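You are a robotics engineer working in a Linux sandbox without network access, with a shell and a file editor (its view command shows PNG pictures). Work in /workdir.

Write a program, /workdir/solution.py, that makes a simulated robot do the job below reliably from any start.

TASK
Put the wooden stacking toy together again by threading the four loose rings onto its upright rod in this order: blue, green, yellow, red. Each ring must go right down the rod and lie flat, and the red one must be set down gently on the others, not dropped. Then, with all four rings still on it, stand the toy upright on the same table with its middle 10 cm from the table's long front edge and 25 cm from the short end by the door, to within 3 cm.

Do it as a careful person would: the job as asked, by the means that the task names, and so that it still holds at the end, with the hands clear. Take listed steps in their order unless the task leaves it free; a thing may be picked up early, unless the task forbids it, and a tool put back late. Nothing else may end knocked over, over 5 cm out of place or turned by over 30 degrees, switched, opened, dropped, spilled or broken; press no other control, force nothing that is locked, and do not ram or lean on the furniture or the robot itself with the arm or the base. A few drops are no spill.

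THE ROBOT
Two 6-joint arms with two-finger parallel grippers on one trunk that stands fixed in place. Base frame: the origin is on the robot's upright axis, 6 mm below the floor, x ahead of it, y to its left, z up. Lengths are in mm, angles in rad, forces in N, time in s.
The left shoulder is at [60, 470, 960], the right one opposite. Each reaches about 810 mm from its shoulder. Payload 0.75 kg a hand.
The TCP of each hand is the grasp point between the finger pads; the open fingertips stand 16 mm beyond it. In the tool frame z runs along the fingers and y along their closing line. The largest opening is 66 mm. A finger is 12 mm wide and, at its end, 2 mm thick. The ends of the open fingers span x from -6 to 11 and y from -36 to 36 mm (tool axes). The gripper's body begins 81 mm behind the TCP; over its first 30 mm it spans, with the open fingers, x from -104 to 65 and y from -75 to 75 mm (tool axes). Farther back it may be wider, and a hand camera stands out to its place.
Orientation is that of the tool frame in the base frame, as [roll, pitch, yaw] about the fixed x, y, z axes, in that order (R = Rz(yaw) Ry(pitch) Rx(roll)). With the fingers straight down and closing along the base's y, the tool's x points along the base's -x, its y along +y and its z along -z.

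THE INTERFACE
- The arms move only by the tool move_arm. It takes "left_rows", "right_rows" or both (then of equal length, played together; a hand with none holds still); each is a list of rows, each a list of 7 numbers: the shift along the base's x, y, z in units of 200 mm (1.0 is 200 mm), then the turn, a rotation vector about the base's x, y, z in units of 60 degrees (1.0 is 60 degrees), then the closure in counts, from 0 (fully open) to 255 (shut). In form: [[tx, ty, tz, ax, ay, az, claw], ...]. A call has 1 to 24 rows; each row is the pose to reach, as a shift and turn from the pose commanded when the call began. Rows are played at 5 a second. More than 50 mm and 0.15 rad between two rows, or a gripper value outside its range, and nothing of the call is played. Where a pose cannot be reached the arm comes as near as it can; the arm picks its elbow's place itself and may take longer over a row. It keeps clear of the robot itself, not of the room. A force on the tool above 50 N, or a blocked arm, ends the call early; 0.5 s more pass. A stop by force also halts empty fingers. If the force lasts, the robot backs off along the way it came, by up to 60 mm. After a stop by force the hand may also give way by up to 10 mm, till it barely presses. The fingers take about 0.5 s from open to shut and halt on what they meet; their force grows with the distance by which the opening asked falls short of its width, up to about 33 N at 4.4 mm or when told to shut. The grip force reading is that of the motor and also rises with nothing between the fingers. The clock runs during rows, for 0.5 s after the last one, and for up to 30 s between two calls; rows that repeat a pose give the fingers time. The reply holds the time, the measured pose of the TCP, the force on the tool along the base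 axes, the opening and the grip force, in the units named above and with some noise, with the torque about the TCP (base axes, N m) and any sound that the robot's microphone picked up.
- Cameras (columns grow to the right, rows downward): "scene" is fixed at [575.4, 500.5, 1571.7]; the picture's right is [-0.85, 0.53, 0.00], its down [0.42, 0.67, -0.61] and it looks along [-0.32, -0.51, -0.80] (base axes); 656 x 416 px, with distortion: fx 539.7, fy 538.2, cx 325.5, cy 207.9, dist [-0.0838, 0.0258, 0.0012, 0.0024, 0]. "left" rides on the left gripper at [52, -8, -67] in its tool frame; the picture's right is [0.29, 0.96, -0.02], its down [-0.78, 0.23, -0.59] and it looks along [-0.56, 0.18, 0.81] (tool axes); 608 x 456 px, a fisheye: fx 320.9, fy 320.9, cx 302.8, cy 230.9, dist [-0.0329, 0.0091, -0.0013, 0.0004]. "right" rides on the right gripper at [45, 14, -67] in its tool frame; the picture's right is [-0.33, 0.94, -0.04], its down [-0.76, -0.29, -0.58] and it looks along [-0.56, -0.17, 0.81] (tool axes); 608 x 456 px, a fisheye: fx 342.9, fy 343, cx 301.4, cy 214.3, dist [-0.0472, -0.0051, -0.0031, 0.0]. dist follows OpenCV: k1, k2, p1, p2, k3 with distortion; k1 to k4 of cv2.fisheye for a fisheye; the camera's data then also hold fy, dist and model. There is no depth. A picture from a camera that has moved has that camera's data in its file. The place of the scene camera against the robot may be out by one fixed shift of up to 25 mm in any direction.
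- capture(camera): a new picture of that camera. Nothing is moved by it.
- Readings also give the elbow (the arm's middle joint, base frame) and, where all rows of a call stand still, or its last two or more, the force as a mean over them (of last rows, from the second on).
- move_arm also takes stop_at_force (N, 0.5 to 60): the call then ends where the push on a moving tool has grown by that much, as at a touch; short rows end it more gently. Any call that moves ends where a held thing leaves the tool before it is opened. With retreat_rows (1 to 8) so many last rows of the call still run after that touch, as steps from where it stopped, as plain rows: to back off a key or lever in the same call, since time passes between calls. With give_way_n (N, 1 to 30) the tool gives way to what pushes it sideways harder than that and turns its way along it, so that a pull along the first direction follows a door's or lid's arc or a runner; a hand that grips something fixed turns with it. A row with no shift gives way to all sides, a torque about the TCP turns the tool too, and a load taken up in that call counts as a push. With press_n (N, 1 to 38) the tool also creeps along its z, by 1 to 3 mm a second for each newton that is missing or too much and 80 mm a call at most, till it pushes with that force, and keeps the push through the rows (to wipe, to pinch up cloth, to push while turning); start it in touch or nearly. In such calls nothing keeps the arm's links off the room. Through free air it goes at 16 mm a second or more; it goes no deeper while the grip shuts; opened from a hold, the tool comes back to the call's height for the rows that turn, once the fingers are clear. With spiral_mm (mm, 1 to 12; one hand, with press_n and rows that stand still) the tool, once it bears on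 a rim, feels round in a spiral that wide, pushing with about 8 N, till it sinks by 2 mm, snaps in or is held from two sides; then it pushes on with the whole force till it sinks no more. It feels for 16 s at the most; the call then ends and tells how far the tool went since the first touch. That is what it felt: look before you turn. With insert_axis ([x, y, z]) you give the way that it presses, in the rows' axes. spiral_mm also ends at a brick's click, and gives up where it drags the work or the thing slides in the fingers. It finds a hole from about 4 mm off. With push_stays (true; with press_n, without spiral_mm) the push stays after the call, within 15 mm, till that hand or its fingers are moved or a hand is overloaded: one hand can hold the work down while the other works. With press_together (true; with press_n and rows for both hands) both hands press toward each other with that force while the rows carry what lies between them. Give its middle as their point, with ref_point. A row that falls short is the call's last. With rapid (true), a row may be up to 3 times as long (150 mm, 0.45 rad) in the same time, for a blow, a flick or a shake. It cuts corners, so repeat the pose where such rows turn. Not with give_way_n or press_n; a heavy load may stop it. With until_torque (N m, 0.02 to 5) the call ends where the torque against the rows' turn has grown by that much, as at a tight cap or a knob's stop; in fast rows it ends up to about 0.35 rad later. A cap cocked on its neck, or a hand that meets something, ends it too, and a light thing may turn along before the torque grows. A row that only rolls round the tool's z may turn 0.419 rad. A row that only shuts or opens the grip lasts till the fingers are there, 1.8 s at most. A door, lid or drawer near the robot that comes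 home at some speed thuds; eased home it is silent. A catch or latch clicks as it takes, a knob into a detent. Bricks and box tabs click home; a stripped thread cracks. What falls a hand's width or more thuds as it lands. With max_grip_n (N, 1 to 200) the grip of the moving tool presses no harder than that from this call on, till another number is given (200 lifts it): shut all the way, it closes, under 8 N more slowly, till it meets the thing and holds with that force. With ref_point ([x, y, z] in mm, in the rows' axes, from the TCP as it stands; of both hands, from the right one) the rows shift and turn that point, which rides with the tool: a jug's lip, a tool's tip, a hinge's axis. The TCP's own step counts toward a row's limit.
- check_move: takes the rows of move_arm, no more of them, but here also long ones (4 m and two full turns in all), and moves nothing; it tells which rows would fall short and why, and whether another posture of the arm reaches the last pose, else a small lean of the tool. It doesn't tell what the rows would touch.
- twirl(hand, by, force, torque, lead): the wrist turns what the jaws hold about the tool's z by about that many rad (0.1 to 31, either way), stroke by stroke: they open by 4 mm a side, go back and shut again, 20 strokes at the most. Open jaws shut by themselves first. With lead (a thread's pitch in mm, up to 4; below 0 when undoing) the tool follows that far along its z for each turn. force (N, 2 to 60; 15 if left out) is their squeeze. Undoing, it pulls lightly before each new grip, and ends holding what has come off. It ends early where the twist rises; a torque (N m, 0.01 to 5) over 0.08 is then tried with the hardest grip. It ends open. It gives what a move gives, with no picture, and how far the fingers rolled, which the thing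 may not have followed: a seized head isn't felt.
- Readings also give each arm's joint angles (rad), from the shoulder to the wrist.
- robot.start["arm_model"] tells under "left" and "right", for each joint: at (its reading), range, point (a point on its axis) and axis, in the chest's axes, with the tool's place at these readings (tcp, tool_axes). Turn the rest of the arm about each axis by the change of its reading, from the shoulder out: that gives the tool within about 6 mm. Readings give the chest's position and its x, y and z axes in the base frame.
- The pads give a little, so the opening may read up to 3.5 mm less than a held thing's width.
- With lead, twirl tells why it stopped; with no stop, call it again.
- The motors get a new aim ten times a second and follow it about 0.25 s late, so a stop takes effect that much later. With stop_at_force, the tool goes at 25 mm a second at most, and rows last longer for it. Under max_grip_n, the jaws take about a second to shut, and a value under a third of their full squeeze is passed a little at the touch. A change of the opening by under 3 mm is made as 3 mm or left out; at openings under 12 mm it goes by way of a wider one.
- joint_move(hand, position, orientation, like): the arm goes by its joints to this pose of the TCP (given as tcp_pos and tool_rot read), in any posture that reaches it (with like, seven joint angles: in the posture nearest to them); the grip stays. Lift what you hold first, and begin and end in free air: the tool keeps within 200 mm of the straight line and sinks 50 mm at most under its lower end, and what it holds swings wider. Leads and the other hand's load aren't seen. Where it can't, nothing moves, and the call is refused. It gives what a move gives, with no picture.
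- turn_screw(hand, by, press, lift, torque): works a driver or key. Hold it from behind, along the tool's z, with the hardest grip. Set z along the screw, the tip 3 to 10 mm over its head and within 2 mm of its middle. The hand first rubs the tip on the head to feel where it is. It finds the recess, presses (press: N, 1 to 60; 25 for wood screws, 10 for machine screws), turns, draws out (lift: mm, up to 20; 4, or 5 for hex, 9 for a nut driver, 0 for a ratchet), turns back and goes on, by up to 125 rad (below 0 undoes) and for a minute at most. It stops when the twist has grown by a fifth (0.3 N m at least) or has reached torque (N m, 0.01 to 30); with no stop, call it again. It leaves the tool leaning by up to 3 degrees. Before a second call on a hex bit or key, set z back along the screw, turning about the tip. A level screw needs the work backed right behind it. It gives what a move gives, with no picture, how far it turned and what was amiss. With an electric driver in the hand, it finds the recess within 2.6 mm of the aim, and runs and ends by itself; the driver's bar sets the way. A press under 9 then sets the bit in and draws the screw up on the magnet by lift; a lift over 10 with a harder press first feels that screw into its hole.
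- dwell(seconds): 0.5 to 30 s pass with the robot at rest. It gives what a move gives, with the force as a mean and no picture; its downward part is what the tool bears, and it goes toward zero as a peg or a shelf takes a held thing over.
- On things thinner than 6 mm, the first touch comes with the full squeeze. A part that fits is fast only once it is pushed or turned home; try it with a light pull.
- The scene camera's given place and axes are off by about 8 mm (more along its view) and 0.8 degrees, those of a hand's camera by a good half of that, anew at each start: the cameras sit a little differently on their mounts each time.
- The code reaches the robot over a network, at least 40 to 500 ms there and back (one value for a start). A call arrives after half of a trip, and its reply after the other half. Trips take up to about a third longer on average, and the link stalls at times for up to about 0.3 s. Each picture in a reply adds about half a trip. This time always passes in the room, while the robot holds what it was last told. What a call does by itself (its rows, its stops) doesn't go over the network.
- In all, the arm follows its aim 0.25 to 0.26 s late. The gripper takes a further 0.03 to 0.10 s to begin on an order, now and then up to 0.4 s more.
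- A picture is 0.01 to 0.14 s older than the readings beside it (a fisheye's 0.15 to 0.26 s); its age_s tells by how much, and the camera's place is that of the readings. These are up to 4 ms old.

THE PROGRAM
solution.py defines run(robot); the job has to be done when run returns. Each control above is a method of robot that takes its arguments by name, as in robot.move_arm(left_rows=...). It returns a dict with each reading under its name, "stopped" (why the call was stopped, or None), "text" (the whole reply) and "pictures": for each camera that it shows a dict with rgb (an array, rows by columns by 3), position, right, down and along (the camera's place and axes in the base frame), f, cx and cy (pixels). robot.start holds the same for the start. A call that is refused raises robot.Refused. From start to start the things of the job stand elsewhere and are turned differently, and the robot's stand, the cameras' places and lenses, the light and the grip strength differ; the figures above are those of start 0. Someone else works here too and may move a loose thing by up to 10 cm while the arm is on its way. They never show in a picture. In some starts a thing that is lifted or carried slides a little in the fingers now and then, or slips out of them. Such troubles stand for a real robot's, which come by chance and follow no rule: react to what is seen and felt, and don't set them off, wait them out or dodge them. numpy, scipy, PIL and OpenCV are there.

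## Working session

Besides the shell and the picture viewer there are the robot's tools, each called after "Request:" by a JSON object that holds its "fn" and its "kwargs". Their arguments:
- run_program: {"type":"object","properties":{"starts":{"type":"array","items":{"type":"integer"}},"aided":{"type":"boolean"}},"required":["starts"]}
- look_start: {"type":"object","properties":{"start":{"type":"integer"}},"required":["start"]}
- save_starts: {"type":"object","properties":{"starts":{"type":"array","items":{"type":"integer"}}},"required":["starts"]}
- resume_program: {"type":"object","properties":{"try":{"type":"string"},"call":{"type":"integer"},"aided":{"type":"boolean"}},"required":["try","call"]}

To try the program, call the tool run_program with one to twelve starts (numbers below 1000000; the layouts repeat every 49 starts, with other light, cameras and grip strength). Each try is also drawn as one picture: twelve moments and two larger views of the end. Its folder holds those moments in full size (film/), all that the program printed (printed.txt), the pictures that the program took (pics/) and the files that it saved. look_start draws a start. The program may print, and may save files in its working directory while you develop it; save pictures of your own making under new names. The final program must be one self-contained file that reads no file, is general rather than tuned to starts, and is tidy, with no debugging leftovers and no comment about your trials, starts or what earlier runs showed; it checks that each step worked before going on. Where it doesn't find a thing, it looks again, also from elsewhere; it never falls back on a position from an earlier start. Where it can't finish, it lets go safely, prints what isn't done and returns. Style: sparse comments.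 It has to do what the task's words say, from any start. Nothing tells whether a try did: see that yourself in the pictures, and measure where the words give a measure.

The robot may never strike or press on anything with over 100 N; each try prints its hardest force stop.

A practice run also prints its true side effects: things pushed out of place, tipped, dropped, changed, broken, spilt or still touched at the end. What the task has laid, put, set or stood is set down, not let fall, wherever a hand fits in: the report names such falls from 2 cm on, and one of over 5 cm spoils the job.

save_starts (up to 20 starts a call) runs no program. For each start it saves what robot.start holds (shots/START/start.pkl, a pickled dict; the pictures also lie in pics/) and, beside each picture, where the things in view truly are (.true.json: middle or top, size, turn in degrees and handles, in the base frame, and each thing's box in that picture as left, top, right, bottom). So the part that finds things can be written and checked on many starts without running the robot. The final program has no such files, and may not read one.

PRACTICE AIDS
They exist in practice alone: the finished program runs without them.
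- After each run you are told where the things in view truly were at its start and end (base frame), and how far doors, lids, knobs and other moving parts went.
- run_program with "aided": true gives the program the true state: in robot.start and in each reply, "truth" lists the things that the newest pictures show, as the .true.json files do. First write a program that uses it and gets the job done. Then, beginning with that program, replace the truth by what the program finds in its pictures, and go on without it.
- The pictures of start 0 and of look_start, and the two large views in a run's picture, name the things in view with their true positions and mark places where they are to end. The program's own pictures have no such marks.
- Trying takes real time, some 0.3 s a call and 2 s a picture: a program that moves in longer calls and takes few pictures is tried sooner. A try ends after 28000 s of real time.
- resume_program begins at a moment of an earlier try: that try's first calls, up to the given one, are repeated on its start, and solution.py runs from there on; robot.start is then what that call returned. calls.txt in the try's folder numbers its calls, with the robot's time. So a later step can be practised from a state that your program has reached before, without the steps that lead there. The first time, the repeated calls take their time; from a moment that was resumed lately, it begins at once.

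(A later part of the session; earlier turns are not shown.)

```bash
cd /workdir/dev && cat p5_job.py
```

```text
class Grip:
    """How a thing sits in the fingers: its foot and axes in the tool frame, and the opening to come in with.

    The rod and the red ring fit between the fingers. The wider rings are taken by their wall, one finger in the hole.
    """

    def __init__(self, world, name, tilt, side):
        self.name, self.tilt, self.side = name, tilt, side
        size, thick = world.scale[0], THICK * world.scale[2]
        if name == "toy":
            self.width, self.opening = 2 * ROD * size, 50.0
            tip = [16 * tilt - 1, 0, ROD_TOP * world.scale[2] - 28]
        elif name == "red":
            self.width, self.opening = 2 * world.radius(name), OPEN
            tip = [8 * tilt - 0.5, 0, 3.5]
        else:
            hole = HOLE * size - 3
            self.width = world.radius(name) - hole
            self.opening = self.width + 13
            tip = [13 * tilt - 1, -side * (hole + self.width / 2), 0.4 * thick]
        R = pointing(0.0, tilt)
        self.foot, self.axes = TIP - (tip + 5 * np.sin(tilt) * UP) @ R, R.T
        self.meant = self.foot, self.axes
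        depth = 28 if name == "toy" else thick - tip[2]
        self.entry = np.array([-tip[0], 0, depth + 6]) @ R
        self.taken_from = world.where(name)
        self.unseen = 0

    def pose(self, foot, azimuth):
        R = levelled(pointing(azimuth, 0.0), self.axes[:, 2])
        return foot - R @ self.foot, R

    @property
    def tip_height(self):
        """Of the fingertips above the thing's foot."""
        return (TIP - self.foot) @ self.axes[:, 2] - 5 * abs(self.axes[0, 2])


class Job:
    EASY_TILT, THREADING_TILT, UTMOST_TILT = np.radians([12, 27, 45])
    HOVER = 38.0
    SIDE_LOOKS = ((0, 80, 25), (-25, 95, 35), (-60, 110, 70), (0, 120, 60), (-70, 50, 90), (20, 80, 100))
    FREE_STRIP, CLUTTER = 228.0, 95.0  # depth of the table's clear front part; height of what stands behind it

    def __init__(self, robot):
        self.robot = robot
        self.arms = [Arm(robot, side) for side in ("left", "right")]
        self.world = World(self.arms)
        self.parked = set()
        self.blocked = []  # places and azimuths at which the fingers did not get down

    # Planning

    def nearest_arm(self, place):
        return min(self.arms, key=lambda arm: apart(arm.shoulder, place))

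    def clearance(self, points, but):
        gaps = [np.maximum(points[..., 0] - DECK_FRONT, points[..., 2] - DECK_TOP), points[..., 2] - self.world.height(0) + 8]
        for foot, radius, height in self.world.solids(but):
            gaps.append(np.maximum(apart(points, foot) - radius, points[..., 2] - foot[2] - height) - 8 * (height > 110))
        return np.min(gaps)

    def approach(self, arm, grip, foot):
        """The best azimuth for holding a thing at this place, as (cost, azimuth)."""
        hull, options = arm.hull(grip.opening), []
        on_rod = foot[2] > self.world.height(BASE_TOP)
        for swing in np.radians(np.arange(-100, 101, 20)):
            azimuth = bearing(foot - arm.shoulder) + swing
            p, R = grip.pose(foot, azimuth)
            points = np.vstack([arm.within_reach(p + lift * UP, R) + hull @ R.T for lift in (0, 100)])
            gap = self.clearance(points, "toy" if on_rod else grip.name)
            low = points[points[:, 2] < self.world.height(self.CLUTTER)]
            beyond = np.max((low - self.world.corner) @ self.world.sides[1] - self.FREE_STRIP, initial=0)
            failures = sum(apart(at, foot) < 30 and abs(tried - azimuth) < 0.2 for at, tried in self.blocked)
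            if gap > 0:
                options.append((10 * abs(swing) + 2 * max(11 - gap, 0) + 0.3 * beyond + 3 * failures ** 2, azimuth))
        for cost, azimuth in sorted(options):
            p, R = grip.pose(foot, azimuth)
            if arm.reaches(p, R) and arm.reaches(p + self.HOVER * UP, R):
                return cost, azimuth
        return np.inf, None

    def plan(self, arm, name, target, most_tilt):
        """The best grip for taking a thing from where it is to the target, or None."""
        best, least = None, np.inf
        for tilt in np.arange(0, most_tilt + 0.01, np.radians(3)):
            for side in (0,) if name in ("red", "toy") else (1, -1):
                grip = Grip(self.world, name, tilt, side)
                cost = 60 * abs(tilt - self.EASY_TILT)
                if cost < least:
                    cost += sum(self.approach(arm, grip, place)[0] for place in (self.world.where(name), target))
                    outward = -heading(bearing(target - arm.shoulder) + side * np.pi / 2) @ self.world.sides[1]
                    cost += 2 + 2 * outward
                if cost < least:
                    best, least = grip, cost
        return best

    def free_spots(self, colour, cost):
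        """Places on the table with room for a ring and the fingers, the cheapest first."""
        world = self.world
        spots = world.on_table(list(itertools.product(range(70, 421, 15), range(70, 191, 15))))
        gap = np.min([apart(spots, foot) - radius for foot, radius, _ in world.solids(but=colour)], 0) - world.radius(colour)
        gap = np.minimum(gap, self.FREE_STRIP + 10 - (spots - world.corner) @ world.sides[1] - world.radius(colour))
        costs = cost(spots) + 2 * np.maximum(45 - gap, 0)
        return [spots[i] for i in costs.argsort() if gap[i] > 12]

    # Moving

    def load(self, arm):
        """Points on the underside of what the hand holds, in the tool frame."""
        if not arm.grip:
            return np.empty((0, 3))
        return arm.grip.foot + (self.world.radius(arm.grip.name) - RIM / 2) * around(12) @ arm.grip.axes.T

    def way_is_clear(self, arm, p, R):
        """Whether the straight way to a pose passes everything, over the table's front part."""
        start, axes = arm.pose
        points = np.vstack([arm.hull(arm.width), self.load(arm)])
        swept = np.linspace(start + points @ axes.T, p + points @ R.T, 12)
        low = swept[swept[..., 2] < self.world.height(self.CLUTTER)]
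        beyond = ((low - self.world.corner) @ self.world.sides[1] > self.FREE_STRIP).any()
        return self.clearance(swept, None) > 6 and not beyond

    def cruise(self, arm, p, R):
        """The pose above p in which the hand and its load pass over the rod."""
        lowest = (np.vstack([arm.hull(OPEN), self.load(arm)]) @ R[2]).min()
        return arm.within_reach(at_height(p, max(p[2], self.world.height(ROD_TOP) + 22 - lowest)), R), R

    def travel(self, arm, p, R):
        """Go to a pose by way of a safe height, with the other arm out of the way."""
        for other in self.arms:
            if other is not arm:
                self.park(other)
        self.parked.discard(arm)
        self.fly(arm, p, R)

    def fly(self, arm, p, R):
        for at, axes in (self.cruise(arm, *arm.pose), self.cruise(arm, p, R), (p, R)):
            if np.linalg.norm(at - arm.pose[0]) > 6 or np.linalg.norm(rotvec_of(axes @ arm.pose[1].T)) > 0.05:
                arm.go(at, axes, 22.0 if arm.grip else 36.0)

    def park(self, arm):
        if arm not in self.parked:
            place = arm.shoulder * [1, 0.9, 1] + [190, 0, 130]
            self.fly(arm, place, pointing(bearing(place - arm.shoulder), 0.0))
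            self.parked.add(arm)

    # Looking

    def viewpoint(self, arm, target, swing, height, least_tilt=0.0):
        """A pose that shows the target clear of the fingers, with the camera that high above the table."""
        for tilt, share in itertools.product(np.arange(least_tilt, 0.9, 0.1), (1.0, 0.6, 0.3)):
            R = pointing(bearing(target - arm.shoulder) + swing * share, tilt)
            ray = R @ arm.camera_axes @ [0, -0.3, 1]
            p = target + ray * (self.world.height(0) + height - target[2]) / ray[2] - R @ arm.camera_at
            if arm.reaches(p, R):
                return p, R
        raise Trouble("no place to look from is in reach")

    def look(self, arm):
        return self.world.observe(arm.capture())

    def glance(self, colours):
        """Rough places of loose rings from the scene camera."""
        for arm in self.arms:
            self.park(arm)
        view = View(self.robot.capture(camera="scene")["pictures"]["scene"])
        grid = disc(np.array([430.0, 0.0, self.world.height(0)]), 620, 4.0)
        grid = grid[(grid[:, 0] > 170) & (grid[:, 0] < 750)]
        for colour in colours:
            place, score = self.world.seek_ring(view, colour, grid, 5.0)
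            if score > 0.25:
                self.world.things[colour] = Thing(colour, place)

    def survey(self, arm, target):
        """Look at a place from several sides, which also tells the arm's errors."""
        views = []
        for swing, height, tilt in ((0.0, 400, 0.0), (1.2, 380, 0.0), (0.6, 330, 0.3), (-0.3, 330, 0.25), (-1.0, 350, 0.0)):
            self.travel(arm, *self.viewpoint(arm, target, swing * np.sign(arm.shoulder[1]), height, tilt))
            views.append(arm.capture())
        arm.find_fingers(views)
        for view, doubt in zip(views + views[:2], (30, 12, 8, 5, 4, 2, 2)):
            self.world.observe(view, doubt)

    def ready(self, arm, target):
        for shift in (0, 1, -1):
            if not arm.calibrated:
                self.survey(arm, target + [20 * abs(shift), 60 * shift, 0])
        if not arm.calibrated:
            raise Trouble(f"the {arm.side} camera does not show the fingers")

    def confirm(self, arm, name, looks=4):
        """Look at a thing from several sides until two pictures agree on its place."""
        for swing, height in ((0.0, 290), (0.8, 300), (-0.7, 300), (1.4, 350))[:looks]:
            target = self.world.where(name) + 50 * UP * (name == "toy")
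            self.travel(arm, *self.viewpoint(arm, target, swing * np.sign(arm.shoulder[1]), height, 0.1))
            seen = self.look(arm)
            on_rod = name != self.world.top_ring or self.world.times_seen("toy")
            if name in seen and self.world.times_seen(name) > 1 and on_rod:
                return True
        return False

    def find_toy(self, arm, near):
        world = self.world
        views = world.views[-5:]
        for shift in (120, -120, 220, 0):
            world.things["toy"] = Thing("toy", world.seek_toy(views, near, 320)[0])
            if self.confirm(arm, "toy"):
                return
            self.survey(arm, near + [-0.5 * shift, shift, 0])
            views = world.views[-5:]
        raise Trouble("the toy was not found")

    def find_ring(self, colour):
        """Look for a loose ring where it was, then over the whole table."""
        for attempt in range(3):
            if attempt or colour not in self.world.things:
                self.glance([colour])
            if colour in self.world.things:
                place = self.world.where(colour)
                arm = self.nearest_arm(place)
                self.ready(arm, place)
                if self.confirm(arm, colour, 2 + attempt):
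                    return
        raise Lost(f"the {colour} ring was not found")

    def explore(self):
        world = self.world
        for _ in range(3):
            if len(world.things) < len(ORDER):
                self.glance(ORDER)
        places = [world.where(colour) for colour in ORDER if colour in world.things]
        near = places[0] if places else np.array([400.0, 50.0, world.height(0)])
        for colour in ORDER:
            world.things.setdefault(colour, Thing(colour, near))
        arm = self.nearest_arm(near + [0, 80, 0])
        self.ready(arm, near)
        self.find_toy(arm, near)
        if not world.find_corner():
            self.survey(arm, world.where("toy"))
            world.find_corner()

    # Handling

    def take(self, arm, grip):
        """Grip a thing, after a last look from just above it, and lift it if it is a ring."""
        world, name = self.world, grip.name
        sign = world.top_ring if name == "toy" else name
        planned = world.where(name)
        azimuth = self.approach(arm, grip, planned)[1]
        p, R = grip.pose(planned, azimuth)
        entry = R @ grip.entry
        self.travel(arm, arm.within_reach(p + entry + 24 * UP, R), R)
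        arm.open_to(grip.opening)
        for shift in (0, 10, -10):
            arm.go(p + entry + 14 * UP + shift * R[:, 1], R, 5.0)
            if sign in self.look(arm):
                break
        else:
            raise Unseen(f"the {title(name)} is not under the hand")
        if apart(world.where(name), planned) > 12:
            raise Trouble(f"the {title(name)} has moved")
        p = grip.pose(world.where(name), azimuth)[0]
        arm.settle(p + entry, R, 4.0)
        arm.go(p, R, 4.0, free=False)
        if arm.pose[0][2] - p[2] > 4:
            self.blocked.append((planned, azimuth))
            raise Trouble(f"the fingers did not get down around the {title(name)}")
        arm.open_to(0)
        if not -7 < arm.width - grip.width < 7:
            raise Trouble(f"the fingers missed the {title(name)}")
        arm.grip, grip.width = grip, arm.width
        if name != "toy":
            del world.things[name]
            arm.go(p + self.HOVER * UP, R, 8.0)

    def check_hold(self, arm):
        if arm.width < arm.grip.width / 2:
            raise Trouble(f"the {title(arm.grip.name)} slipped out")

    def release(self, arm, opening):
        arm.grip = None
        arm.open_to(opening)
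        p, R = arm.pose
        arm.go(arm.within_reach(p + 45 * UP, R), R, 8.0, free=False)
        arm.claw = 0.0

    def set_down(self, arm, spot):
        """Lay the held ring on the table, with the hand tilted as it was when it took the ring."""
        grip, level = arm.grip, copy.copy(arm.grip)
        level.foot, level.axes = grip.meant
        azimuth = self.approach(arm, level, spot)[1]
        if azimuth is None:
            return False
        p, R = level.pose(spot, azimuth)
        if not self.way_is_clear(arm, p + self.HOVER * UP, R):
            self.travel(arm, p + self.HOVER * UP, R)
        arm.go(p + self.HOVER * UP, R, 15.0)
        self.look(arm)
        self.check_hold(arm)
        droop = max(spot[2] - p[2] - (self.load(arm) @ R[2]).min(), 0)
        arm.go(p + (droop + 8) * UP, R, 6.0)
        arm.go(p + (0.6 * droop - 1) * UP, R, 3.0, free=False)
        self.world.things[grip.name] = Thing(grip.name, spot)
        self.release(arm, min(arm.width + 12, OPEN))
        return True

    def bring_nearer(self, colour, threader):
        """Move a ring to where the threading arm gets at it."""
        world = self.world
        place = world.where(colour)
        for arm in sorted(self.arms, key=lambda arm: apart(arm.shoulder, place)):
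            def cost(spots):
                stretch = [np.maximum(apart(spots, a.shoulder) - easy, 0) for a, easy in ((threader, 580), (arm, 620))]
                return (stretch[0] ** 2 + stretch[1] ** 2) / 50 + 0.1 * apart(spots, place) + 99 * (apart(spots, place) < 30)

            for spot in self.free_spots(colour, cost)[:12:3]:
                if self.plan(arm, colour, spot, self.UTMOST_TILT):
                    self.ready(arm, (place + spot) / 2)
                    self.take(arm, self.plan(arm, colour, spot, self.UTMOST_TILT) or self.out_of_reach(colour))
                    if not self.set_down(arm, spot):
                        raise Trouble(f"there is no room for the {colour} ring")
                    return
        self.out_of_reach(colour)

    def out_of_reach(self, name):
        raise Unseen(f"no hand gets at the {title(name)}")

    def over_rod(self, lift):
        return at_height(self.world.where("toy"), self.world.height(ROD_TOP) + lift)

    def aim_at_rod(self, arm):
        """Bring the held ring just above the rod, seeing the rod from beside it and the toy from above."""
        world, grip = self.world, arm.grip
        sign = world.top_ring or "toy"
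        for back, aside, lift in self.SIDE_LOOKS * 2:
            azimuth = self.approach(arm, grip, self.over_rod(-10))[1]
            if azimuth is None:
                raise Trouble("the rod is out of reach")
            side = grip.side or np.sign(arm.shoulder[1])
            offset = back * heading(azimuth) + aside * side * heading(azimuth + np.pi / 2)
            p, R = grip.pose(self.over_rod(lift) + offset, azimuth)
            self.travel(arm, arm.within_reach(p, R), R)
            seen = self.look(arm)
            self.check_ring(arm)
            if sign in seen and world.times_seen(sign) > 1:
                arm.go(*grip.pose(self.over_rod(22), azimuth), 18.0)
                arm.go(*grip.pose(self.over_rod(9), azimuth), 5.0)
                if self.lined_up(arm, 8):
                    arm.settle(*grip.pose(self.over_rod(3), azimuth))
                    return azimuth
        raise Trouble("the rod was not seen")

    def lined_up(self, arm, within):
        """Look whether the held ring's hole is over the rod."""
        view = arm.capture()
        seen = self.world.observe(view)
        self.check_ring(arm)
        p, R = arm.pose
        return (arm.grip.name in seen and (self.world.top_ring in seen or self.world.toy_shows(view))
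                and apart(p + R @ arm.grip.foot, self.world.where("toy")) < within)

    def check_ring(self, arm):
        self.check_hold(arm)
        grip = arm.grip
        if grip.unseen > 2 or angle_between(grip.axes[:, 2], grip.meant[1][:, 2]) > 0.35:
            raise Trouble(f"the {grip.name} ring hangs askew")

    def thread(self, arm):
        world, grip = self.world, arm.grip
        azimuth = self.aim_at_rod(arm)
        seat = at_height(world.where("toy"), world.height(BASE_TOP + THICK * world.stacked))
        p, R = grip.pose(self.over_rod(-np.clip(grip.tip_height - 1, 7, 10) if grip.side else -12), azimuth)
        arm.go(p, R, 3.0, free=False)
        if arm.pose[0][2] - p[2] > 4.5 or not self.lined_up(arm, 6):
            raise Trouble(f"the {grip.name} ring did not go onto the rod")
        if not grip.side:
            arm.go(*grip.pose(seat + 6 * UP, azimuth), 4.0, free=False)
            self.look(arm)
            p = at_height(p, seat[2] - (R @ grip.foot)[2])
            arm.go(p - 2.5 * UP, R, 1.2, free=False)
            if arm.pose[0][2] - p[2] > 3:
                raise Trouble(f"the {grip.name} ring sticks on the rod")
        world.stacked += 1
        world.things[grip.name] = Thing(grip.name, seat, world.level(grip.name))
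        world.things["toy"] = Thing("toy", seat)
        self.release(arm, arm.width + 7 if grip.side else OPEN)
        if not self.confirm(arm, grip.name):
            world.stacked -= 1
            world.things[grip.name] = Thing(grip.name, seat)
            raise Unseen(f"the {grip.name} ring does not lie on the toy")

    def stack(self, colour):
        world = self.world
        if not world.times_seen(colour):
            self.find_ring(colour)
        arm = self.nearest_arm(world.where("toy"))
        self.ready(arm, world.where("toy"))
        grip = self.plan(arm, colour, self.over_rod(-10), self.THREADING_TILT)
        if not grip:
            self.bring_nearer(colour, arm)
            return False
        self.take(arm, grip)
        self.thread(arm)
        return True

    def move_toy(self):
        world = self.world
        goal, place = world.on_table(GOAL), world.where("toy")
        if apart(goal, place) < 8:
            return True
        arms = sorted(self.arms, key=lambda arm: apart(arm.shoulder, (place + goal) / 2) + 60 * (not arm.calibrated))
        for share, arm in itertools.product((1.0, 0.75, 0.5), arms):
            target = at_height(place + (goal - place) * share, world.height(0))
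            grip = self.plan(arm, "toy", target, self.UTMOST_TILT)
            if grip:
                break
        else:
            self.out_of_reach("toy")
        self.ready(arm, place)
        self.take(arm, grip)
        p, R = arm.pose
        arm.go(p + 15 * UP, R, 3.0, free=False)
        p, R = grip.pose(target, self.approach(arm, grip, target)[1])
        arm.go(p + 15 * UP, R, 10.0, free=False)
        self.check_hold(arm)
        arm.go(p + 5 * UP, R, 3.0, free=False)
        arm.go(p - 4 * UP, R, 1.5, free=False)
        self.expect_toy(target)
        self.release(arm, grip.opening)
        if not self.confirm(arm, world.top_ring):
            raise Unseen("the toy does not stand where it was set down")
        return False

    def expect_toy(self, place):
        for name in {"toy", self.world.top_ring} - {None}:
            self.world.things[name] = Thing(name, place, self.world.level(name))

    def let_go(self):
        """Set down whatever is held and lift the hands."""
        for arm in set(self.arms) - self.parked:
            grip, (p, R) = arm.grip, arm.pose
            if grip and grip.name == "toy":
                arm.go(at_height(p, self.world.height(0) - (R @ grip.foot)[2] - 3), R, 2.0, free=False)
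                self.expect_toy(p + R @ grip.foot)
            elif grip and arm.width > grip.width / 2:
                arm.go(*self.cruise(arm, p, R), 8.0, free=False)
                spots = [at_height(grip.taken_from, self.world.height(0))]
                spots += self.free_spots(grip.name, lambda spots: np.abs(apart(spots, arm.shoulder) - 480))
                if not any(self.set_down(arm, spot) for spot in spots):
                    grip.foot, grip.axes = grip.meant
                    self.set_down(arm, spots[0])
                continue
            self.release(arm, max(arm.width + 12, 30))

    def persist(self, step, name):
        """Repeat a step until it is done, clearing up and looking afresh after each trouble."""
        lost = False
        for _ in range(5):
            try:
                if lost:
                    self.find_again(name)
                lost = False
                if step():
                    return
            except Trouble as trouble:
                print(f"Trying again: {trouble}.")
                lost = isinstance(trouble, Unseen) or any(arm.grip for arm in self.arms)
                self.let_go()
        raise Lost(f"too many tries with the {title(name)}")

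    def find_again(self, name):
        if name != "toy":
            return self.find_ring(name)
        if not self.confirm(self.nearest_arm(self.world.where("toy")), self.world.top_ring):
            raise Unseen("the toy was not seen")

    def work(self):
        self.explore()
        for colour in ORDER:
            self.persist(lambda: self.stack(colour), colour)
        if not self.world.find_corner():
            raise Lost("the table's edges were not seen")
        self.persist(self.move_toy, "toy")


def run(robot):
    job = Job(robot)
    try:
        job.work()
        print("Done: all four rings are on the toy, and it stands at its place.")
    except (Trouble, Lost) as trouble:
        left = [f"thread the {colour} ring" for colour in ORDER[job.world.stacked:]] + ["stand the toy at its place"]
        print(f"Stopped: {trouble}. Not done: {', '.join(left)}.")
    for arm in job.arms:
        job.park(arm)
```

```bash
cd /workdir/dev && cat p3_view.py p4_world.py
```

```text
def facing(points, along, eye, outward):
    """Normals of an edge as seen from the eye."""
    n = unit(np.cross(along, points - eye))
    return n * np.sign((n * outward).sum(-1, keepdims=True))


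def drum_outline(eye, radius, rim, low, high, spokes):
    """Silhouette (points, normals) of an upright cylinder with rounded rims."""
    hub = spokes * (radius - rim)
    out = ((eye - hub) * spokes).sum(-1, keepdims=True)
    hub = hub + UP * np.where(out > rim, low + rim, high - rim)
    rise = (eye - hub)[..., 2:]
    slope = np.arctan2(rise, out) - np.arccos(np.minimum(rim / np.hypot(out, rise), 1))
    normals = spokes * np.cos(slope) + UP * np.sin(slope)
    return hub + rim * normals, normals


def ring_outline(colour, eye, n=48):
    spokes = around(n // 3)
    hub = spokes * (HOLE + HOLE_RIM) + UP * (THICK - HOLE_RIM)
    slope = np.minimum(np.arctan2(eye[2] - hub[:, 2], ((eye - hub) * spokes).sum(-1)) + np.pi / 2, np.pi)
    hole = hub + HOLE_RIM * (spokes * np.cos(slope)[:, None] + UP * np.sin(slope)[:, None])
    points, normals = drum_outline(eye, RADIUS[colour], RIM, 0, THICK, around(n))
    return np.vstack([points, hole]), np.vstack([normals, facing(hole, np.cross(UP, spokes), eye, -spokes)])


def toy_outline(rings, eye):
    """Silhouette of the free part of the rod and, while it is bare, of the base; eye may be many places."""
    eye = eye[..., None, :]
    toward = np.arctan2(eye[..., 1], eye[..., 0])
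    half = np.arccos(np.minimum(ROD / (apart(eye, 0) + 1e-6), 1))
    far = heading(toward + np.pi + (np.pi - half - 0.2) * np.linspace(-1, 1, 12))
    parts = [drum_outline(eye, ROD, ROD_RIM, ROD_TOP - 2 * ROD_RIM, ROD_TOP, far)]
    heights = np.linspace(BASE_TOP + rings * THICK + 5, ROD_TOP - 4, 12)[:, None]
    for side in (heading(toward - half), heading(toward + half)):
        parts.append((ROD * side + UP * heights, side + 0 * heights))
    if not rings:
        parts.append(drum_outline(eye, RADIUS["toy"], BASE_RIM, BASE_LOW, BASE_TOP, around(36)))
    return [np.concatenate(part, -2) for part in zip(*parts)]


def finger_corners(back, width, side):
    """Corners of a finger's section, that far behind its tip, in the tool frame."""
    return np.array([[x, side * (width / 2 + y), TIP[2] - back]
                     for x in (-1.95 - 0.353 * back, 7.92 + 0.204 * back)
                     for y in (0.096 * back, 1.87 + 0.424 * back)])


def finger_outline(width, eye):
    points, normals = [], []
    for side in (-1, 1):
        tip, root = finger_corners(0, width, side), finger_corners(28, width, side)
        middle = (tip.mean(0) + root.mean(0)) / 2
        for a, b, n in ((tip[0], root[0], 10), (tip[0], tip[2], 5), (tip[3], root[3], 10)):
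            points.append(a + (b - a) * np.linspace(0.12, 0.88, n)[:, None])
            normals.append(facing(points[-1], b - a, eye, points[-1] - middle))
    return np.vstack(points), np.vstack(normals)


def tint(rgb, colour):
    """How strongly pixels show a colour, whatever their brightness."""
    r, g, b = np.moveaxis(rgb, -1, 0)
    bright = np.maximum(np.maximum(r, g), b) + 25
    if colour == "finger":
        return -0.3 * np.log(bright)
    if colour == "blue":
        return np.maximum(np.minimum(b - r, 3 * (b - g)), 0) / bright
    if colour == "green":
        return np.maximum(np.minimum(g - r, 2 * (g - b)), 0) / bright
    if colour == "yellow":
        return np.maximum(np.minimum(r, g) - b - 0.5 * np.abs(r - g), 0) / bright
    return np.maximum(r - g - 0.5 * np.maximum(g - b, 0), 0) / bright


def glaring(rgb):
    return rgb[..., :2].min(-1) > 238


def sample(image, uv):
    flat = uv.reshape(-1, 2).astype(np.float32)
    padded = np.resize(flat, (len(flat) // 1000 + 1, 1000, 2))
    values = cv2.remap(image, padded, None, cv2.INTER_LINEAR)
    return values.reshape(-1, *image.shape[2:])[:len(flat)].reshape(uv.shape[:-1] + image.shape[2:])


class View:
    """One picture with its lens and its pose p, R."""

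    def __init__(self, picture):
        self.rgb = cv2.GaussianBlur(np.asarray(picture["rgb"], np.float32), (0, 0), 0.7)
        axes = np.column_stack([picture["right"], picture["down"], picture["along"]])
        self.p, self.R = np.array(picture["position"], float), Rotation.from_matrix(axes).as_matrix()
        self.f = np.array([picture["f"], picture.get("fy", picture["f"])])
        self.centre = np.array([picture["cx"], picture["cy"]])
        self.dist = np.r_[picture.get("dist", []), np.zeros(5)]
        self.fisheye = picture.get("model") == "fisheye"
        self.clear = np.zeros(self.rgb.shape[:2], np.uint8)
        self.clear[4:-4, 4:-4] = 1
        if self.fisheye:
            black = cv2.erode((self.rgb.max(-1) < 6).astype(np.uint8), np.ones((5, 5)))
            self.clear[cv2.dilate(black, np.ones((17, 17))) > 0] = 0
        self.arm = self.q = self.width = self.tool = None
        self.marks = {}  # thing: its sighting

    def pixels(self, points):
        x, y, z = np.moveaxis(((points - self.p) @ self.R).astype(np.float32), -1, 0)
        k = self.dist.astype(np.float32)
        if self.fisheye:
            r = np.hypot(x, y) + 1e-6
            t = np.minimum(np.arctan2(r, z), 1.45)
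            gain = t * (1 + t * t * (k[0] + t * t * (k[1] + t * t * (k[2] + t * t * k[3])))) / r
            u, v = x * gain, y * gain
        else:
            x, y = x / np.maximum(z, 1), y / np.maximum(z, 1)
            r2 = np.minimum(x * x + y * y, 1.2)
            gain = 1 + r2 * (k[0] + r2 * (k[1] + r2 * k[4]))
            u = x * gain + 2 * k[2] * x * y + k[3] * (r2 + 2 * x * x)
            v = y * gain + k[2] * (r2 + 2 * y * y) + 2 * k[3] * x * y
        return np.clip(np.stack([u, v], -1) * self.f + self.centre, -3000, 3000)

    def cover(self, points):
        hull = cv2.convexHull(self.pixels(points).astype(np.int32))
        cv2.fillConvexPoly(self.clear, hull, 0)
        cv2.polylines(self.clear, [hull], True, 0, 7)

    def cover_fingers(self):
        p, R = self.tool
        for side in (-1, 1):
            tip, waist, knuckle, root = (finger_corners(back, self.width, side) for back in (0, 40, 50, 80))
            bulge = [0, 11 * side, 0]
            for part in ([tip, waist], [waist, knuckle + bulge, root, root + bulge]):
                self.cover(p + np.vstack(part) @ R.T)

    def shows(self, points, solids=()):
        """Which points are in the open: not behind a finger or an upright (foot, radius, height) cylinder."""
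        seen = sample(self.clear, self.pixels(points)) > 0
        ray = self.p - points
        for foot, radius, height in solids:
            last = np.clip((foot[2] + height - points[..., 2]) / ray[..., 2], 0, 1)
            t = ((foot - points) * ray)[..., :2].sum(-1) / ((ray[..., :2] ** 2).sum(-1) + 1e-9)
            seen &= (apart(points + ray * np.clip(t, 0, last)[..., None], foot) > radius) | (last == 0)
        return seen

    def contrast(self, colour, points, normals, margin):
        field = tint(self.rgb, colour)
        inner, outer = (sample(field, self.pixels(points + s * margin * normals)) for s in (-1, 1))
        return np.clip((inner - outer) / 0.14, -0.5, 1)

    def alignment(self, points, normals, blur):
        """From 1 where the picture has an edge along the outline to -1 where it has one across."""
        smooth = cv2.GaussianBlur(self.rgb, (0, 0), 0.7)
        gx, gy = (cv2.Sobel(smooth, -1, *d, scale=0.125) for d in ((1, 0), (0, 1)))
        xx, yy, xy = (cv2.GaussianBlur(g.sum(-1), (0, 0), blur) for g in (gx * gx, gy * gy, gx * gy))
        field = np.dstack([xx - yy, 2 * xy]) / (xx + yy + 6)[..., None]
        uv = self.pixels(points)
        u, v = np.moveaxis(unit(self.pixels(points + normals) - uv), -1, 0)
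        return (sample(field, uv) * np.stack([u * u - v * v, 2 * u * v], -1)).sum(-1)

    def edges(self, points, normals, span, colour=None):
        """Seek the edge within span pixels of each point; gives its plane through the camera, and which were found."""
        steps = np.arange(-span, span + 0.01, 0.5)
        rays = unit(points - self.p)

        def strip(offset):
            bent = rays[:, None] + normals[:, None] * (steps + offset)[..., None] / self.f[0]
            return sample(self.rgb, self.pixels(self.p + 500 * bent))

        power = np.linalg.norm(strip(0.5) - strip(-0.5), axis=-1)
        if colour:
            gloss = 1.5 + 2 * self.f[0] / np.linalg.norm(points - self.p, axis=1, keepdims=True)
            inner, outer = (np.max([tint(strip(offset), colour) for offset in offsets], 0)
                            for offsets in ((-2, -gloss, -1.6 * gloss), (2, 1 + gloss / 2)))
            power *= np.clip(4 * (inner - outer), 0.3 * glaring(strip(-gloss)), 1)
        best = np.clip(power.argmax(1), 1, power.shape[1] - 2)
        a, b, c = (power[np.arange(len(best)), best + k] for k in (-1, 0, 1))
        shift = steps[best] + 0.25 * np.clip((a - c) / (a - 2 * b + c - 1e-6), -1, 1)
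        hits = unit(rays + normals * shift[:, None] / self.f[0])
        planes = unit(normals - hits * (hits * normals).sum(-1, keepdims=True)) @ self.R * self.f[0]
        return planes, (b > 2.5) & (b >= a) & (b >= c)

    def misfit(self, points, planes):
        """Pixels from the points to their edges, and the gradient of that by the points."""
        rays = points - self.p
        slope = planes @ self.R.T / np.linalg.norm(rays, axis=1, keepdims=True)
        return (slope * rays).sum(1), slope

    def fit(self, outline, foot, axes, scale, slack, colour=None, solids=(), first=5.0):
        """Fit a thing's pose to its edges. Slack is how far its place (mm) and axes (rad) may be off."""
        change = np.zeros(6)
        per_mm = self.f[0] / np.linalg.norm(foot - self.p)
        for span in np.round(1.5 + per_mm * np.geomspace(first, 0.6, 5)):
            R = turn(change[3:]) @ axes
            local, normals = outline((self.p - foot - change[:3]) @ R / scale)
            points = foot + change[:3] + local * scale @ R.T
            seen = self.shows(points, solids)
            planes, found = self.edges(points, normals @ R.T, span, colour)
            local, planes = local[seen & found], planes[seen & found]
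            for _ in range(4):
                spokes = local * scale @ (turn(change[3:]) @ axes).T
                error, slope = self.misfit(foot + change[:3] + spokes, planes)
                J = np.hstack([slope, np.cross(spokes, slope)])
                weighted = J.T / (1 + (3 * error / span) ** 2)
                prior = np.diag(1 / np.square(slack))
                change -= np.linalg.solve(weighted @ J + prior, weighted @ error + prior @ change)
        good = np.abs(error) < 0.9 + 0.35 * per_mm
        washed_out = seen & ~found & glaring(sample(self.rgb, self.pixels(points)))
        return Sighting(foot + change[:3], turn(change[3:]) @ axes, local[good], planes[good],
                        seen.mean(), good.sum() / max(seen.sum() - 0.6 * washed_out.sum(), 1))


class Sighting:
    """A fitted pose with the edges that support it, the part of the outline in view and the part of that matched."""

    def __init__(self, foot, axes, local, planes, seen, matched):
        self.foot, self.axes, self.local, self.planes = foot, axes, local, planes
        self.seen, self.matched = seen, matched
        self.usable = seen > 0.25 and matched > 0.55
        self.clear = seen > 0.45 and matched > 0.7


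def best_of(sightings):
    return max((s for s in sightings if s.usable), key=lambda s: s.seen * s.matched ** 2, default=None)


class Thing:
    """A ring or the toy, for as long as it rests in one place, level mm above the table."""

    def __init__(self, name, at, level=0.0):
        self.name, self.xy, self.level = name, np.array(at[:2], float), level


class World:
    """Where everything is. All pictures of the hand cameras are fitted together with the arms' errors."""

    ARM_SPREAD = np.radians([1.0, 1.5, 1.5, 3.0, 2.0, 2.0, 0.5, 0.5, 0.3])
    USUAL_SHAPE, SHAPE_SPREAD = np.array([745.0, 1.02, 0.0]), np.array([40.0, 0.04, 0.004])
    VIEW_SPREAD = np.array([0.4, 0.4, 0.4, 0.002, 0.002, 0.002, 0.4])  # place, turn, edge bias in pixels

    def __init__(self, arms):
        self.arms = arms
        self.shape = self.USUAL_SHAPE.copy()  # the table's height, the toy's size and its stretch in height
        self.things = {}
        self.stacked = 0
        self.views = []
        self.corner = self.sides = None

    @property
    def scale(self):
        return self.shape[1] + self.shape[2] * UP

    @property
    def top_ring(self):
        return ORDER[self.stacked - 1] if self.stacked else None

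    def height(self, level):
        return self.shape[0] + level * self.scale[2]

    def radius(self, name):
        return RADIUS[name] * self.scale[0]

    def foot(self, thing):
        return at_height(thing.xy, self.height(thing.level))

    def where(self, name):
        return self.foot(self.things[name])

    def level(self, name):
        return BASE_TOP + THICK * ORDER.index(name) if name in ORDER[:self.stacked] else 0.0

    def times_seen(self, name):
        return sum(self.things.get(name) in view.marks for view in self.views)

    def on_table(self, uv):
        return at_height(self.corner, self.height(0)) + np.asarray(uv) @ self.sides

    def solids(self, but=None):
        """Everything known as upright cylinders: foot, radius, height."""
        parts = [(name, RADIUS[name], THICK) for name in ORDER[self.stacked:]]
        parts += [("toy", RADIUS["toy"], BASE_TOP), ("toy", ROD, ROD_TOP)]
        parts += [("toy", RADIUS[name], self.level(name) + THICK) for name in ORDER[:self.stacked] if name != but]
        return [(self.where(name), radius * self.scale[0], top * self.scale[2])
                for name, radius, top in parts if name != but and name in self.things]

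    def adjust(self, rounds):
        """Least squares over all sightings; gives the covariance and each thing's columns in it."""
        things = list(dict.fromkeys(thing for view in self.views for thing in view.marks))
        columns = {thing: [21 + 2 * i, 22 + 2 * i] for i, thing in enumerate(things)}
        spread = np.r_[self.ARM_SPREAD, self.ARM_SPREAD, self.SHAPE_SPREAD, np.full(2 * len(things), 300.0)]
        for _ in range(rounds):
            H = np.diag(spread ** -2.0)
            g = np.zeros(len(H))
            g[:21] = H[:21, :21] @ np.r_[self.arms[0].errors, self.arms[1].errors, self.shape - self.USUAL_SHAPE]
            for view in self.views:
                first = 9 * self.arms.index(view.arm)
                used = np.r_[first:first + 9, 18:21, np.ravel([columns[thing] for thing in view.marks])]
                block = self.equations(view)
                H[np.ix_(used, used)] += block[:-1, :-1]
                g[used] += block[:-1, -1]
            step = np.linalg.solve(H, g)
            self.arms[0].errors -= step[:9]
            self.arms[1].errors -= step[9:18]
            self.shape -= step[18:21]
            for thing in things:
                thing.xy -= step[columns[thing]]
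        for view in self.views:
            view.arm.place(view)
        return np.linalg.inv(H), columns

    def equations(self, view):
        """One picture's normal equations, with its own small errors eliminated."""
        by_arm, rows = view.arm.place(view), []
        for i, (thing, mark) in enumerate(view.marks.items()):
            points = self.foot(thing) + mark.local * self.scale
            error, slope = view.misfit(points, mark.planes)
            by_camera = -np.hstack([slope, np.cross(points - view.p, slope)])
            by_scale = slope * (mark.local + thing.level * UP)
            by_things = np.kron(np.eye(len(view.marks))[i], slope[:, :2])
            noise = 0.7 + 0.4 * np.linalg.norm(slope, axis=1, keepdims=True)
            rows.append(np.column_stack([by_camera, np.ones(len(error)), by_camera @ by_arm, slope[:, 2],
                                         by_scale.sum(1), by_scale[:, 2], by_things, error]) / noise)
        N = np.vstack(rows).T @ np.vstack(rows)
        return N[7:, 7:] - N[7:, :7] @ np.linalg.solve(N[:7, :7] + np.diag(self.VIEW_SPREAD ** -2.0), N[:7, 7:])

    def record(self, view, sightings):
        """Enter a picture's sightings. One that disagrees with the last counts, if clear, as a thing moved."""
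        if view in self.views:
            self.views.remove(view)
        view.marks = {Thing(name, mark.foot, self.level(name)): mark for name, mark in sightings.items() if mark}
        if not view.marks:
            return set()
        self.views.append(view)
        covariance, columns = self.adjust(2)
        known = [new for new in view.marks if self.things.get(new.name) in columns]

        def merit(group):
            D = np.zeros((2 * len(group), len(covariance)))
            for i, new in enumerate(group):
                D[[2 * i, 2 * i + 1], columns[new]] = 1
                D[[2 * i, 2 * i + 1], columns[self.things[new.name]]] = -1
            gap = np.ravel([new.xy - self.things[new.name].xy for new in group])
            return 14 * len(group) - gap @ np.linalg.solve(D @ covariance @ D.T + 0.1 * np.eye(len(gap)), gap)

        unmoved = max((group for n in range(len(known) + 1) for group in itertools.combinations(known, n)), key=merit)
        view.marks = {self.things[new.name] if new in unmoved else new: mark
                      for new, mark in view.marks.items() if new in unmoved or mark.clear}
        self.things.update({thing.name: thing for thing in view.marks})
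        if not view.marks:
            self.views.pop()
        self.adjust(2)
        return {thing.name for thing in view.marks}

    def observe(self, view, doubt=2.0):
        """Find the known things in a hand camera's picture; gives the names of those seen."""
        view.arm.place(view)
        view.cover_fingers()
        grip, seen = view.arm.grip, set()
        if grip and grip.name != "toy" and self.sight_held(view, grip):
            seen.add(grip.name)
        sightings = {colour: self.sight_ring(view, colour, doubt)
                     for colour in ORDER[max(self.stacked - 1, 0):] if colour in self.things}
        if "toy" in self.things:
            sightings["toy"] = self.sight_toy(view, sightings.get(self.top_ring))
        seen |= self.record(view, sightings)
        if self.top_ring in seen and apart(self.where("toy"), self.where(self.top_ring)) > 5:
            self.things["toy"] = Thing("toy", self.where(self.top_ring))
            seen.discard("toy")
        return seen

    def seek_ring(self, view, colour, grid, margin):
        """Where on the grid a ring's colour stands out best, and how well."""
        points, normals = ring_outline(colour, view.p - grid.mean(0), 24)
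        points = grid[:, None] + points * self.scale
        seen = view.shows(points)
        score = (view.contrast(colour, points, normals, margin) * seen).sum(1) / (seen.sum(1) + 8)
        return grid[score.argmax()], score.max()

    def sight_ring(self, view, colour, doubt):
        """A ring at or near its last place; doubt is how far its height may be off."""
        slack = [10 + doubt, 10 + doubt, doubt, 0.001 * doubt, 0.001 * doubt, 0.001]
        marks = []
        for reach in (6, 135):
            foot, score = self.seek_ring(view, colour, disc(self.where(colour), reach, 3.0), 4.0)
            if score > 0.15:
                marks.append(view.fit(lambda eye: ring_outline(colour, eye), foot, np.eye(3), self.scale, slack,
                                      colour, self.solids(but=colour)))
        return best_of(marks)

    def sight_held(self, view, grip):
        """Measure how a ring sits in the fingers, and mask it out."""
        p, R = view.tool
        outline = lambda eye: ring_outline(grip.name, eye)
        last, mark = (grip.foot, grip.axes), None
        for (foot, axes), first in ((last, 3.5), (grip.meant, 4.0), (last, 7.0), (last, 13.0)):
            new = view.fit(outline, p + R @ foot, R @ axes, self.scale, [5, 5, 5, 0.1, 0.1, 0.001], grip.name,
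                           self.solids(), first)
            if new.usable and (not mark or new.matched > mark.matched + 0.08):
                mark = new
        grip.unseen = 0 if mark else grip.unseen + 1
        if mark:
            grip.foot, grip.axes = (mark.foot - p) @ R, R.T @ mark.axes
        foot, axes = p + R @ grip.foot, R @ grip.axes
        view.cover(foot + outline((view.p - foot) @ axes)[0] * self.scale @ axes.T)
        return mark

    def seek_toy(self, views, near, reach):
        """Where in these pictures the toy's outline fits best, and how well."""
        for step, blur in ((4.0, 2.0), (1.0, 0.8))[reach < 8:]:
            grid = disc(at_height(near, self.height(0)), reach, step)
            total = count = 0
            for view in views:
                points, normals = toy_outline(self.stacked, view.p - grid)
                points = grid[:, None] + points * self.scale
                seen = view.shows(points)
                total += (view.alignment(points, normals, blur) * seen).sum(1)
                count += seen.sum(1) + 10
            score = total / count
            for foot, radius, _ in self.solids(but="toy"):
                score[apart(grid, foot) < radius + 30] = -1
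            near, reach = grid[score.argmax()], 6
        return near, score.max()

    def sight_toy(self, view, top_ring):
        near = top_ring.foot if top_ring else self.where("toy")
        marks = []
        for reach in (4,) if self.stacked else (4, 135):
            foot, score = self.seek_toy([view], near, reach)
            if score > 0.25:
                marks.append(view.fit(lambda eye: toy_outline(self.stacked, eye), foot, np.eye(3), self.scale,
                                      [3, 3, 1, 0.003, 0.003, 0.001], None, self.solids(but="toy"), 2.0))
        return best_of(marks)

    def toy_shows(self, view):
        """Whether what shows of the toy's rim past a held ring agrees with its known place."""
        name = self.top_ring or "toy"
        foot = self.where(name)
        profile = (RIM, 0, THICK) if self.stacked else (BASE_RIM, BASE_LOW, BASE_TOP)
        points, normals = drum_outline(view.p - foot, RADIUS[name], *profile, around(120))
        points = foot + points * self.scale
        seen = view.shows(points)
        score = np.max([view.alignment(points + depth * normals, normals, 1.5) for depth in (-1.5, 0, 1.5)], 0)
        self.dbg2 = seen.sum(), score[seen].sum() / max(seen.sum(), 1)
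        return seen.sum() < 6 or score[seen].mean() > 0.4

    def find_corner(self):
        """Fit the table's front edge and the short end beside the toy to the pictures; tells whether both stand out.

        From beyond an edge the table's side shows as well, so pictures from above the table count most.
        """
        toy = self.where("toy")
        yaws, gaps = np.radians(np.arange(-125.0, -10.0)), np.arange(10.0, 280.0, 2.5)
        along, inward = heading(yaws)[:, None, None], heading(yaws + np.pi / 2)[:, None, None]
        scores = []
        for way, across, length in ((along, inward, 380), (inward, along, 200)):
            points = toy - across * gaps[:, None, None] + way * np.linspace(0, length, 20)[:, None]
            total, count = 0, 10
            for view in self.views:
                weight = view.shows(points) * np.where(((view.p - points) * across).sum(-1) > -15, 1, 0.2)
                inner, outer = (sample(view.rgb, view.pixels(points + 2.5 * s * across)) for s in (1, -1))
                step = np.linalg.norm(inner - outer, axis=-1)
                total += (weight * step / (step + 25)).sum(-1)
                count += weight.sum(-1)
            scores.append(total / count)
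        best = (scores[0].max(1) + scores[1].max(1)).argmax()
        self.sides = heading(yaws[best] + np.array([0, np.pi / 2]))
        self.corner = toy - gaps[[scores[1][best].argmax(), scores[0][best].argmax()]] @ self.sides
        self.dbg = scores, best
        return min(score[best].max() for score in scores) > 0.35
```

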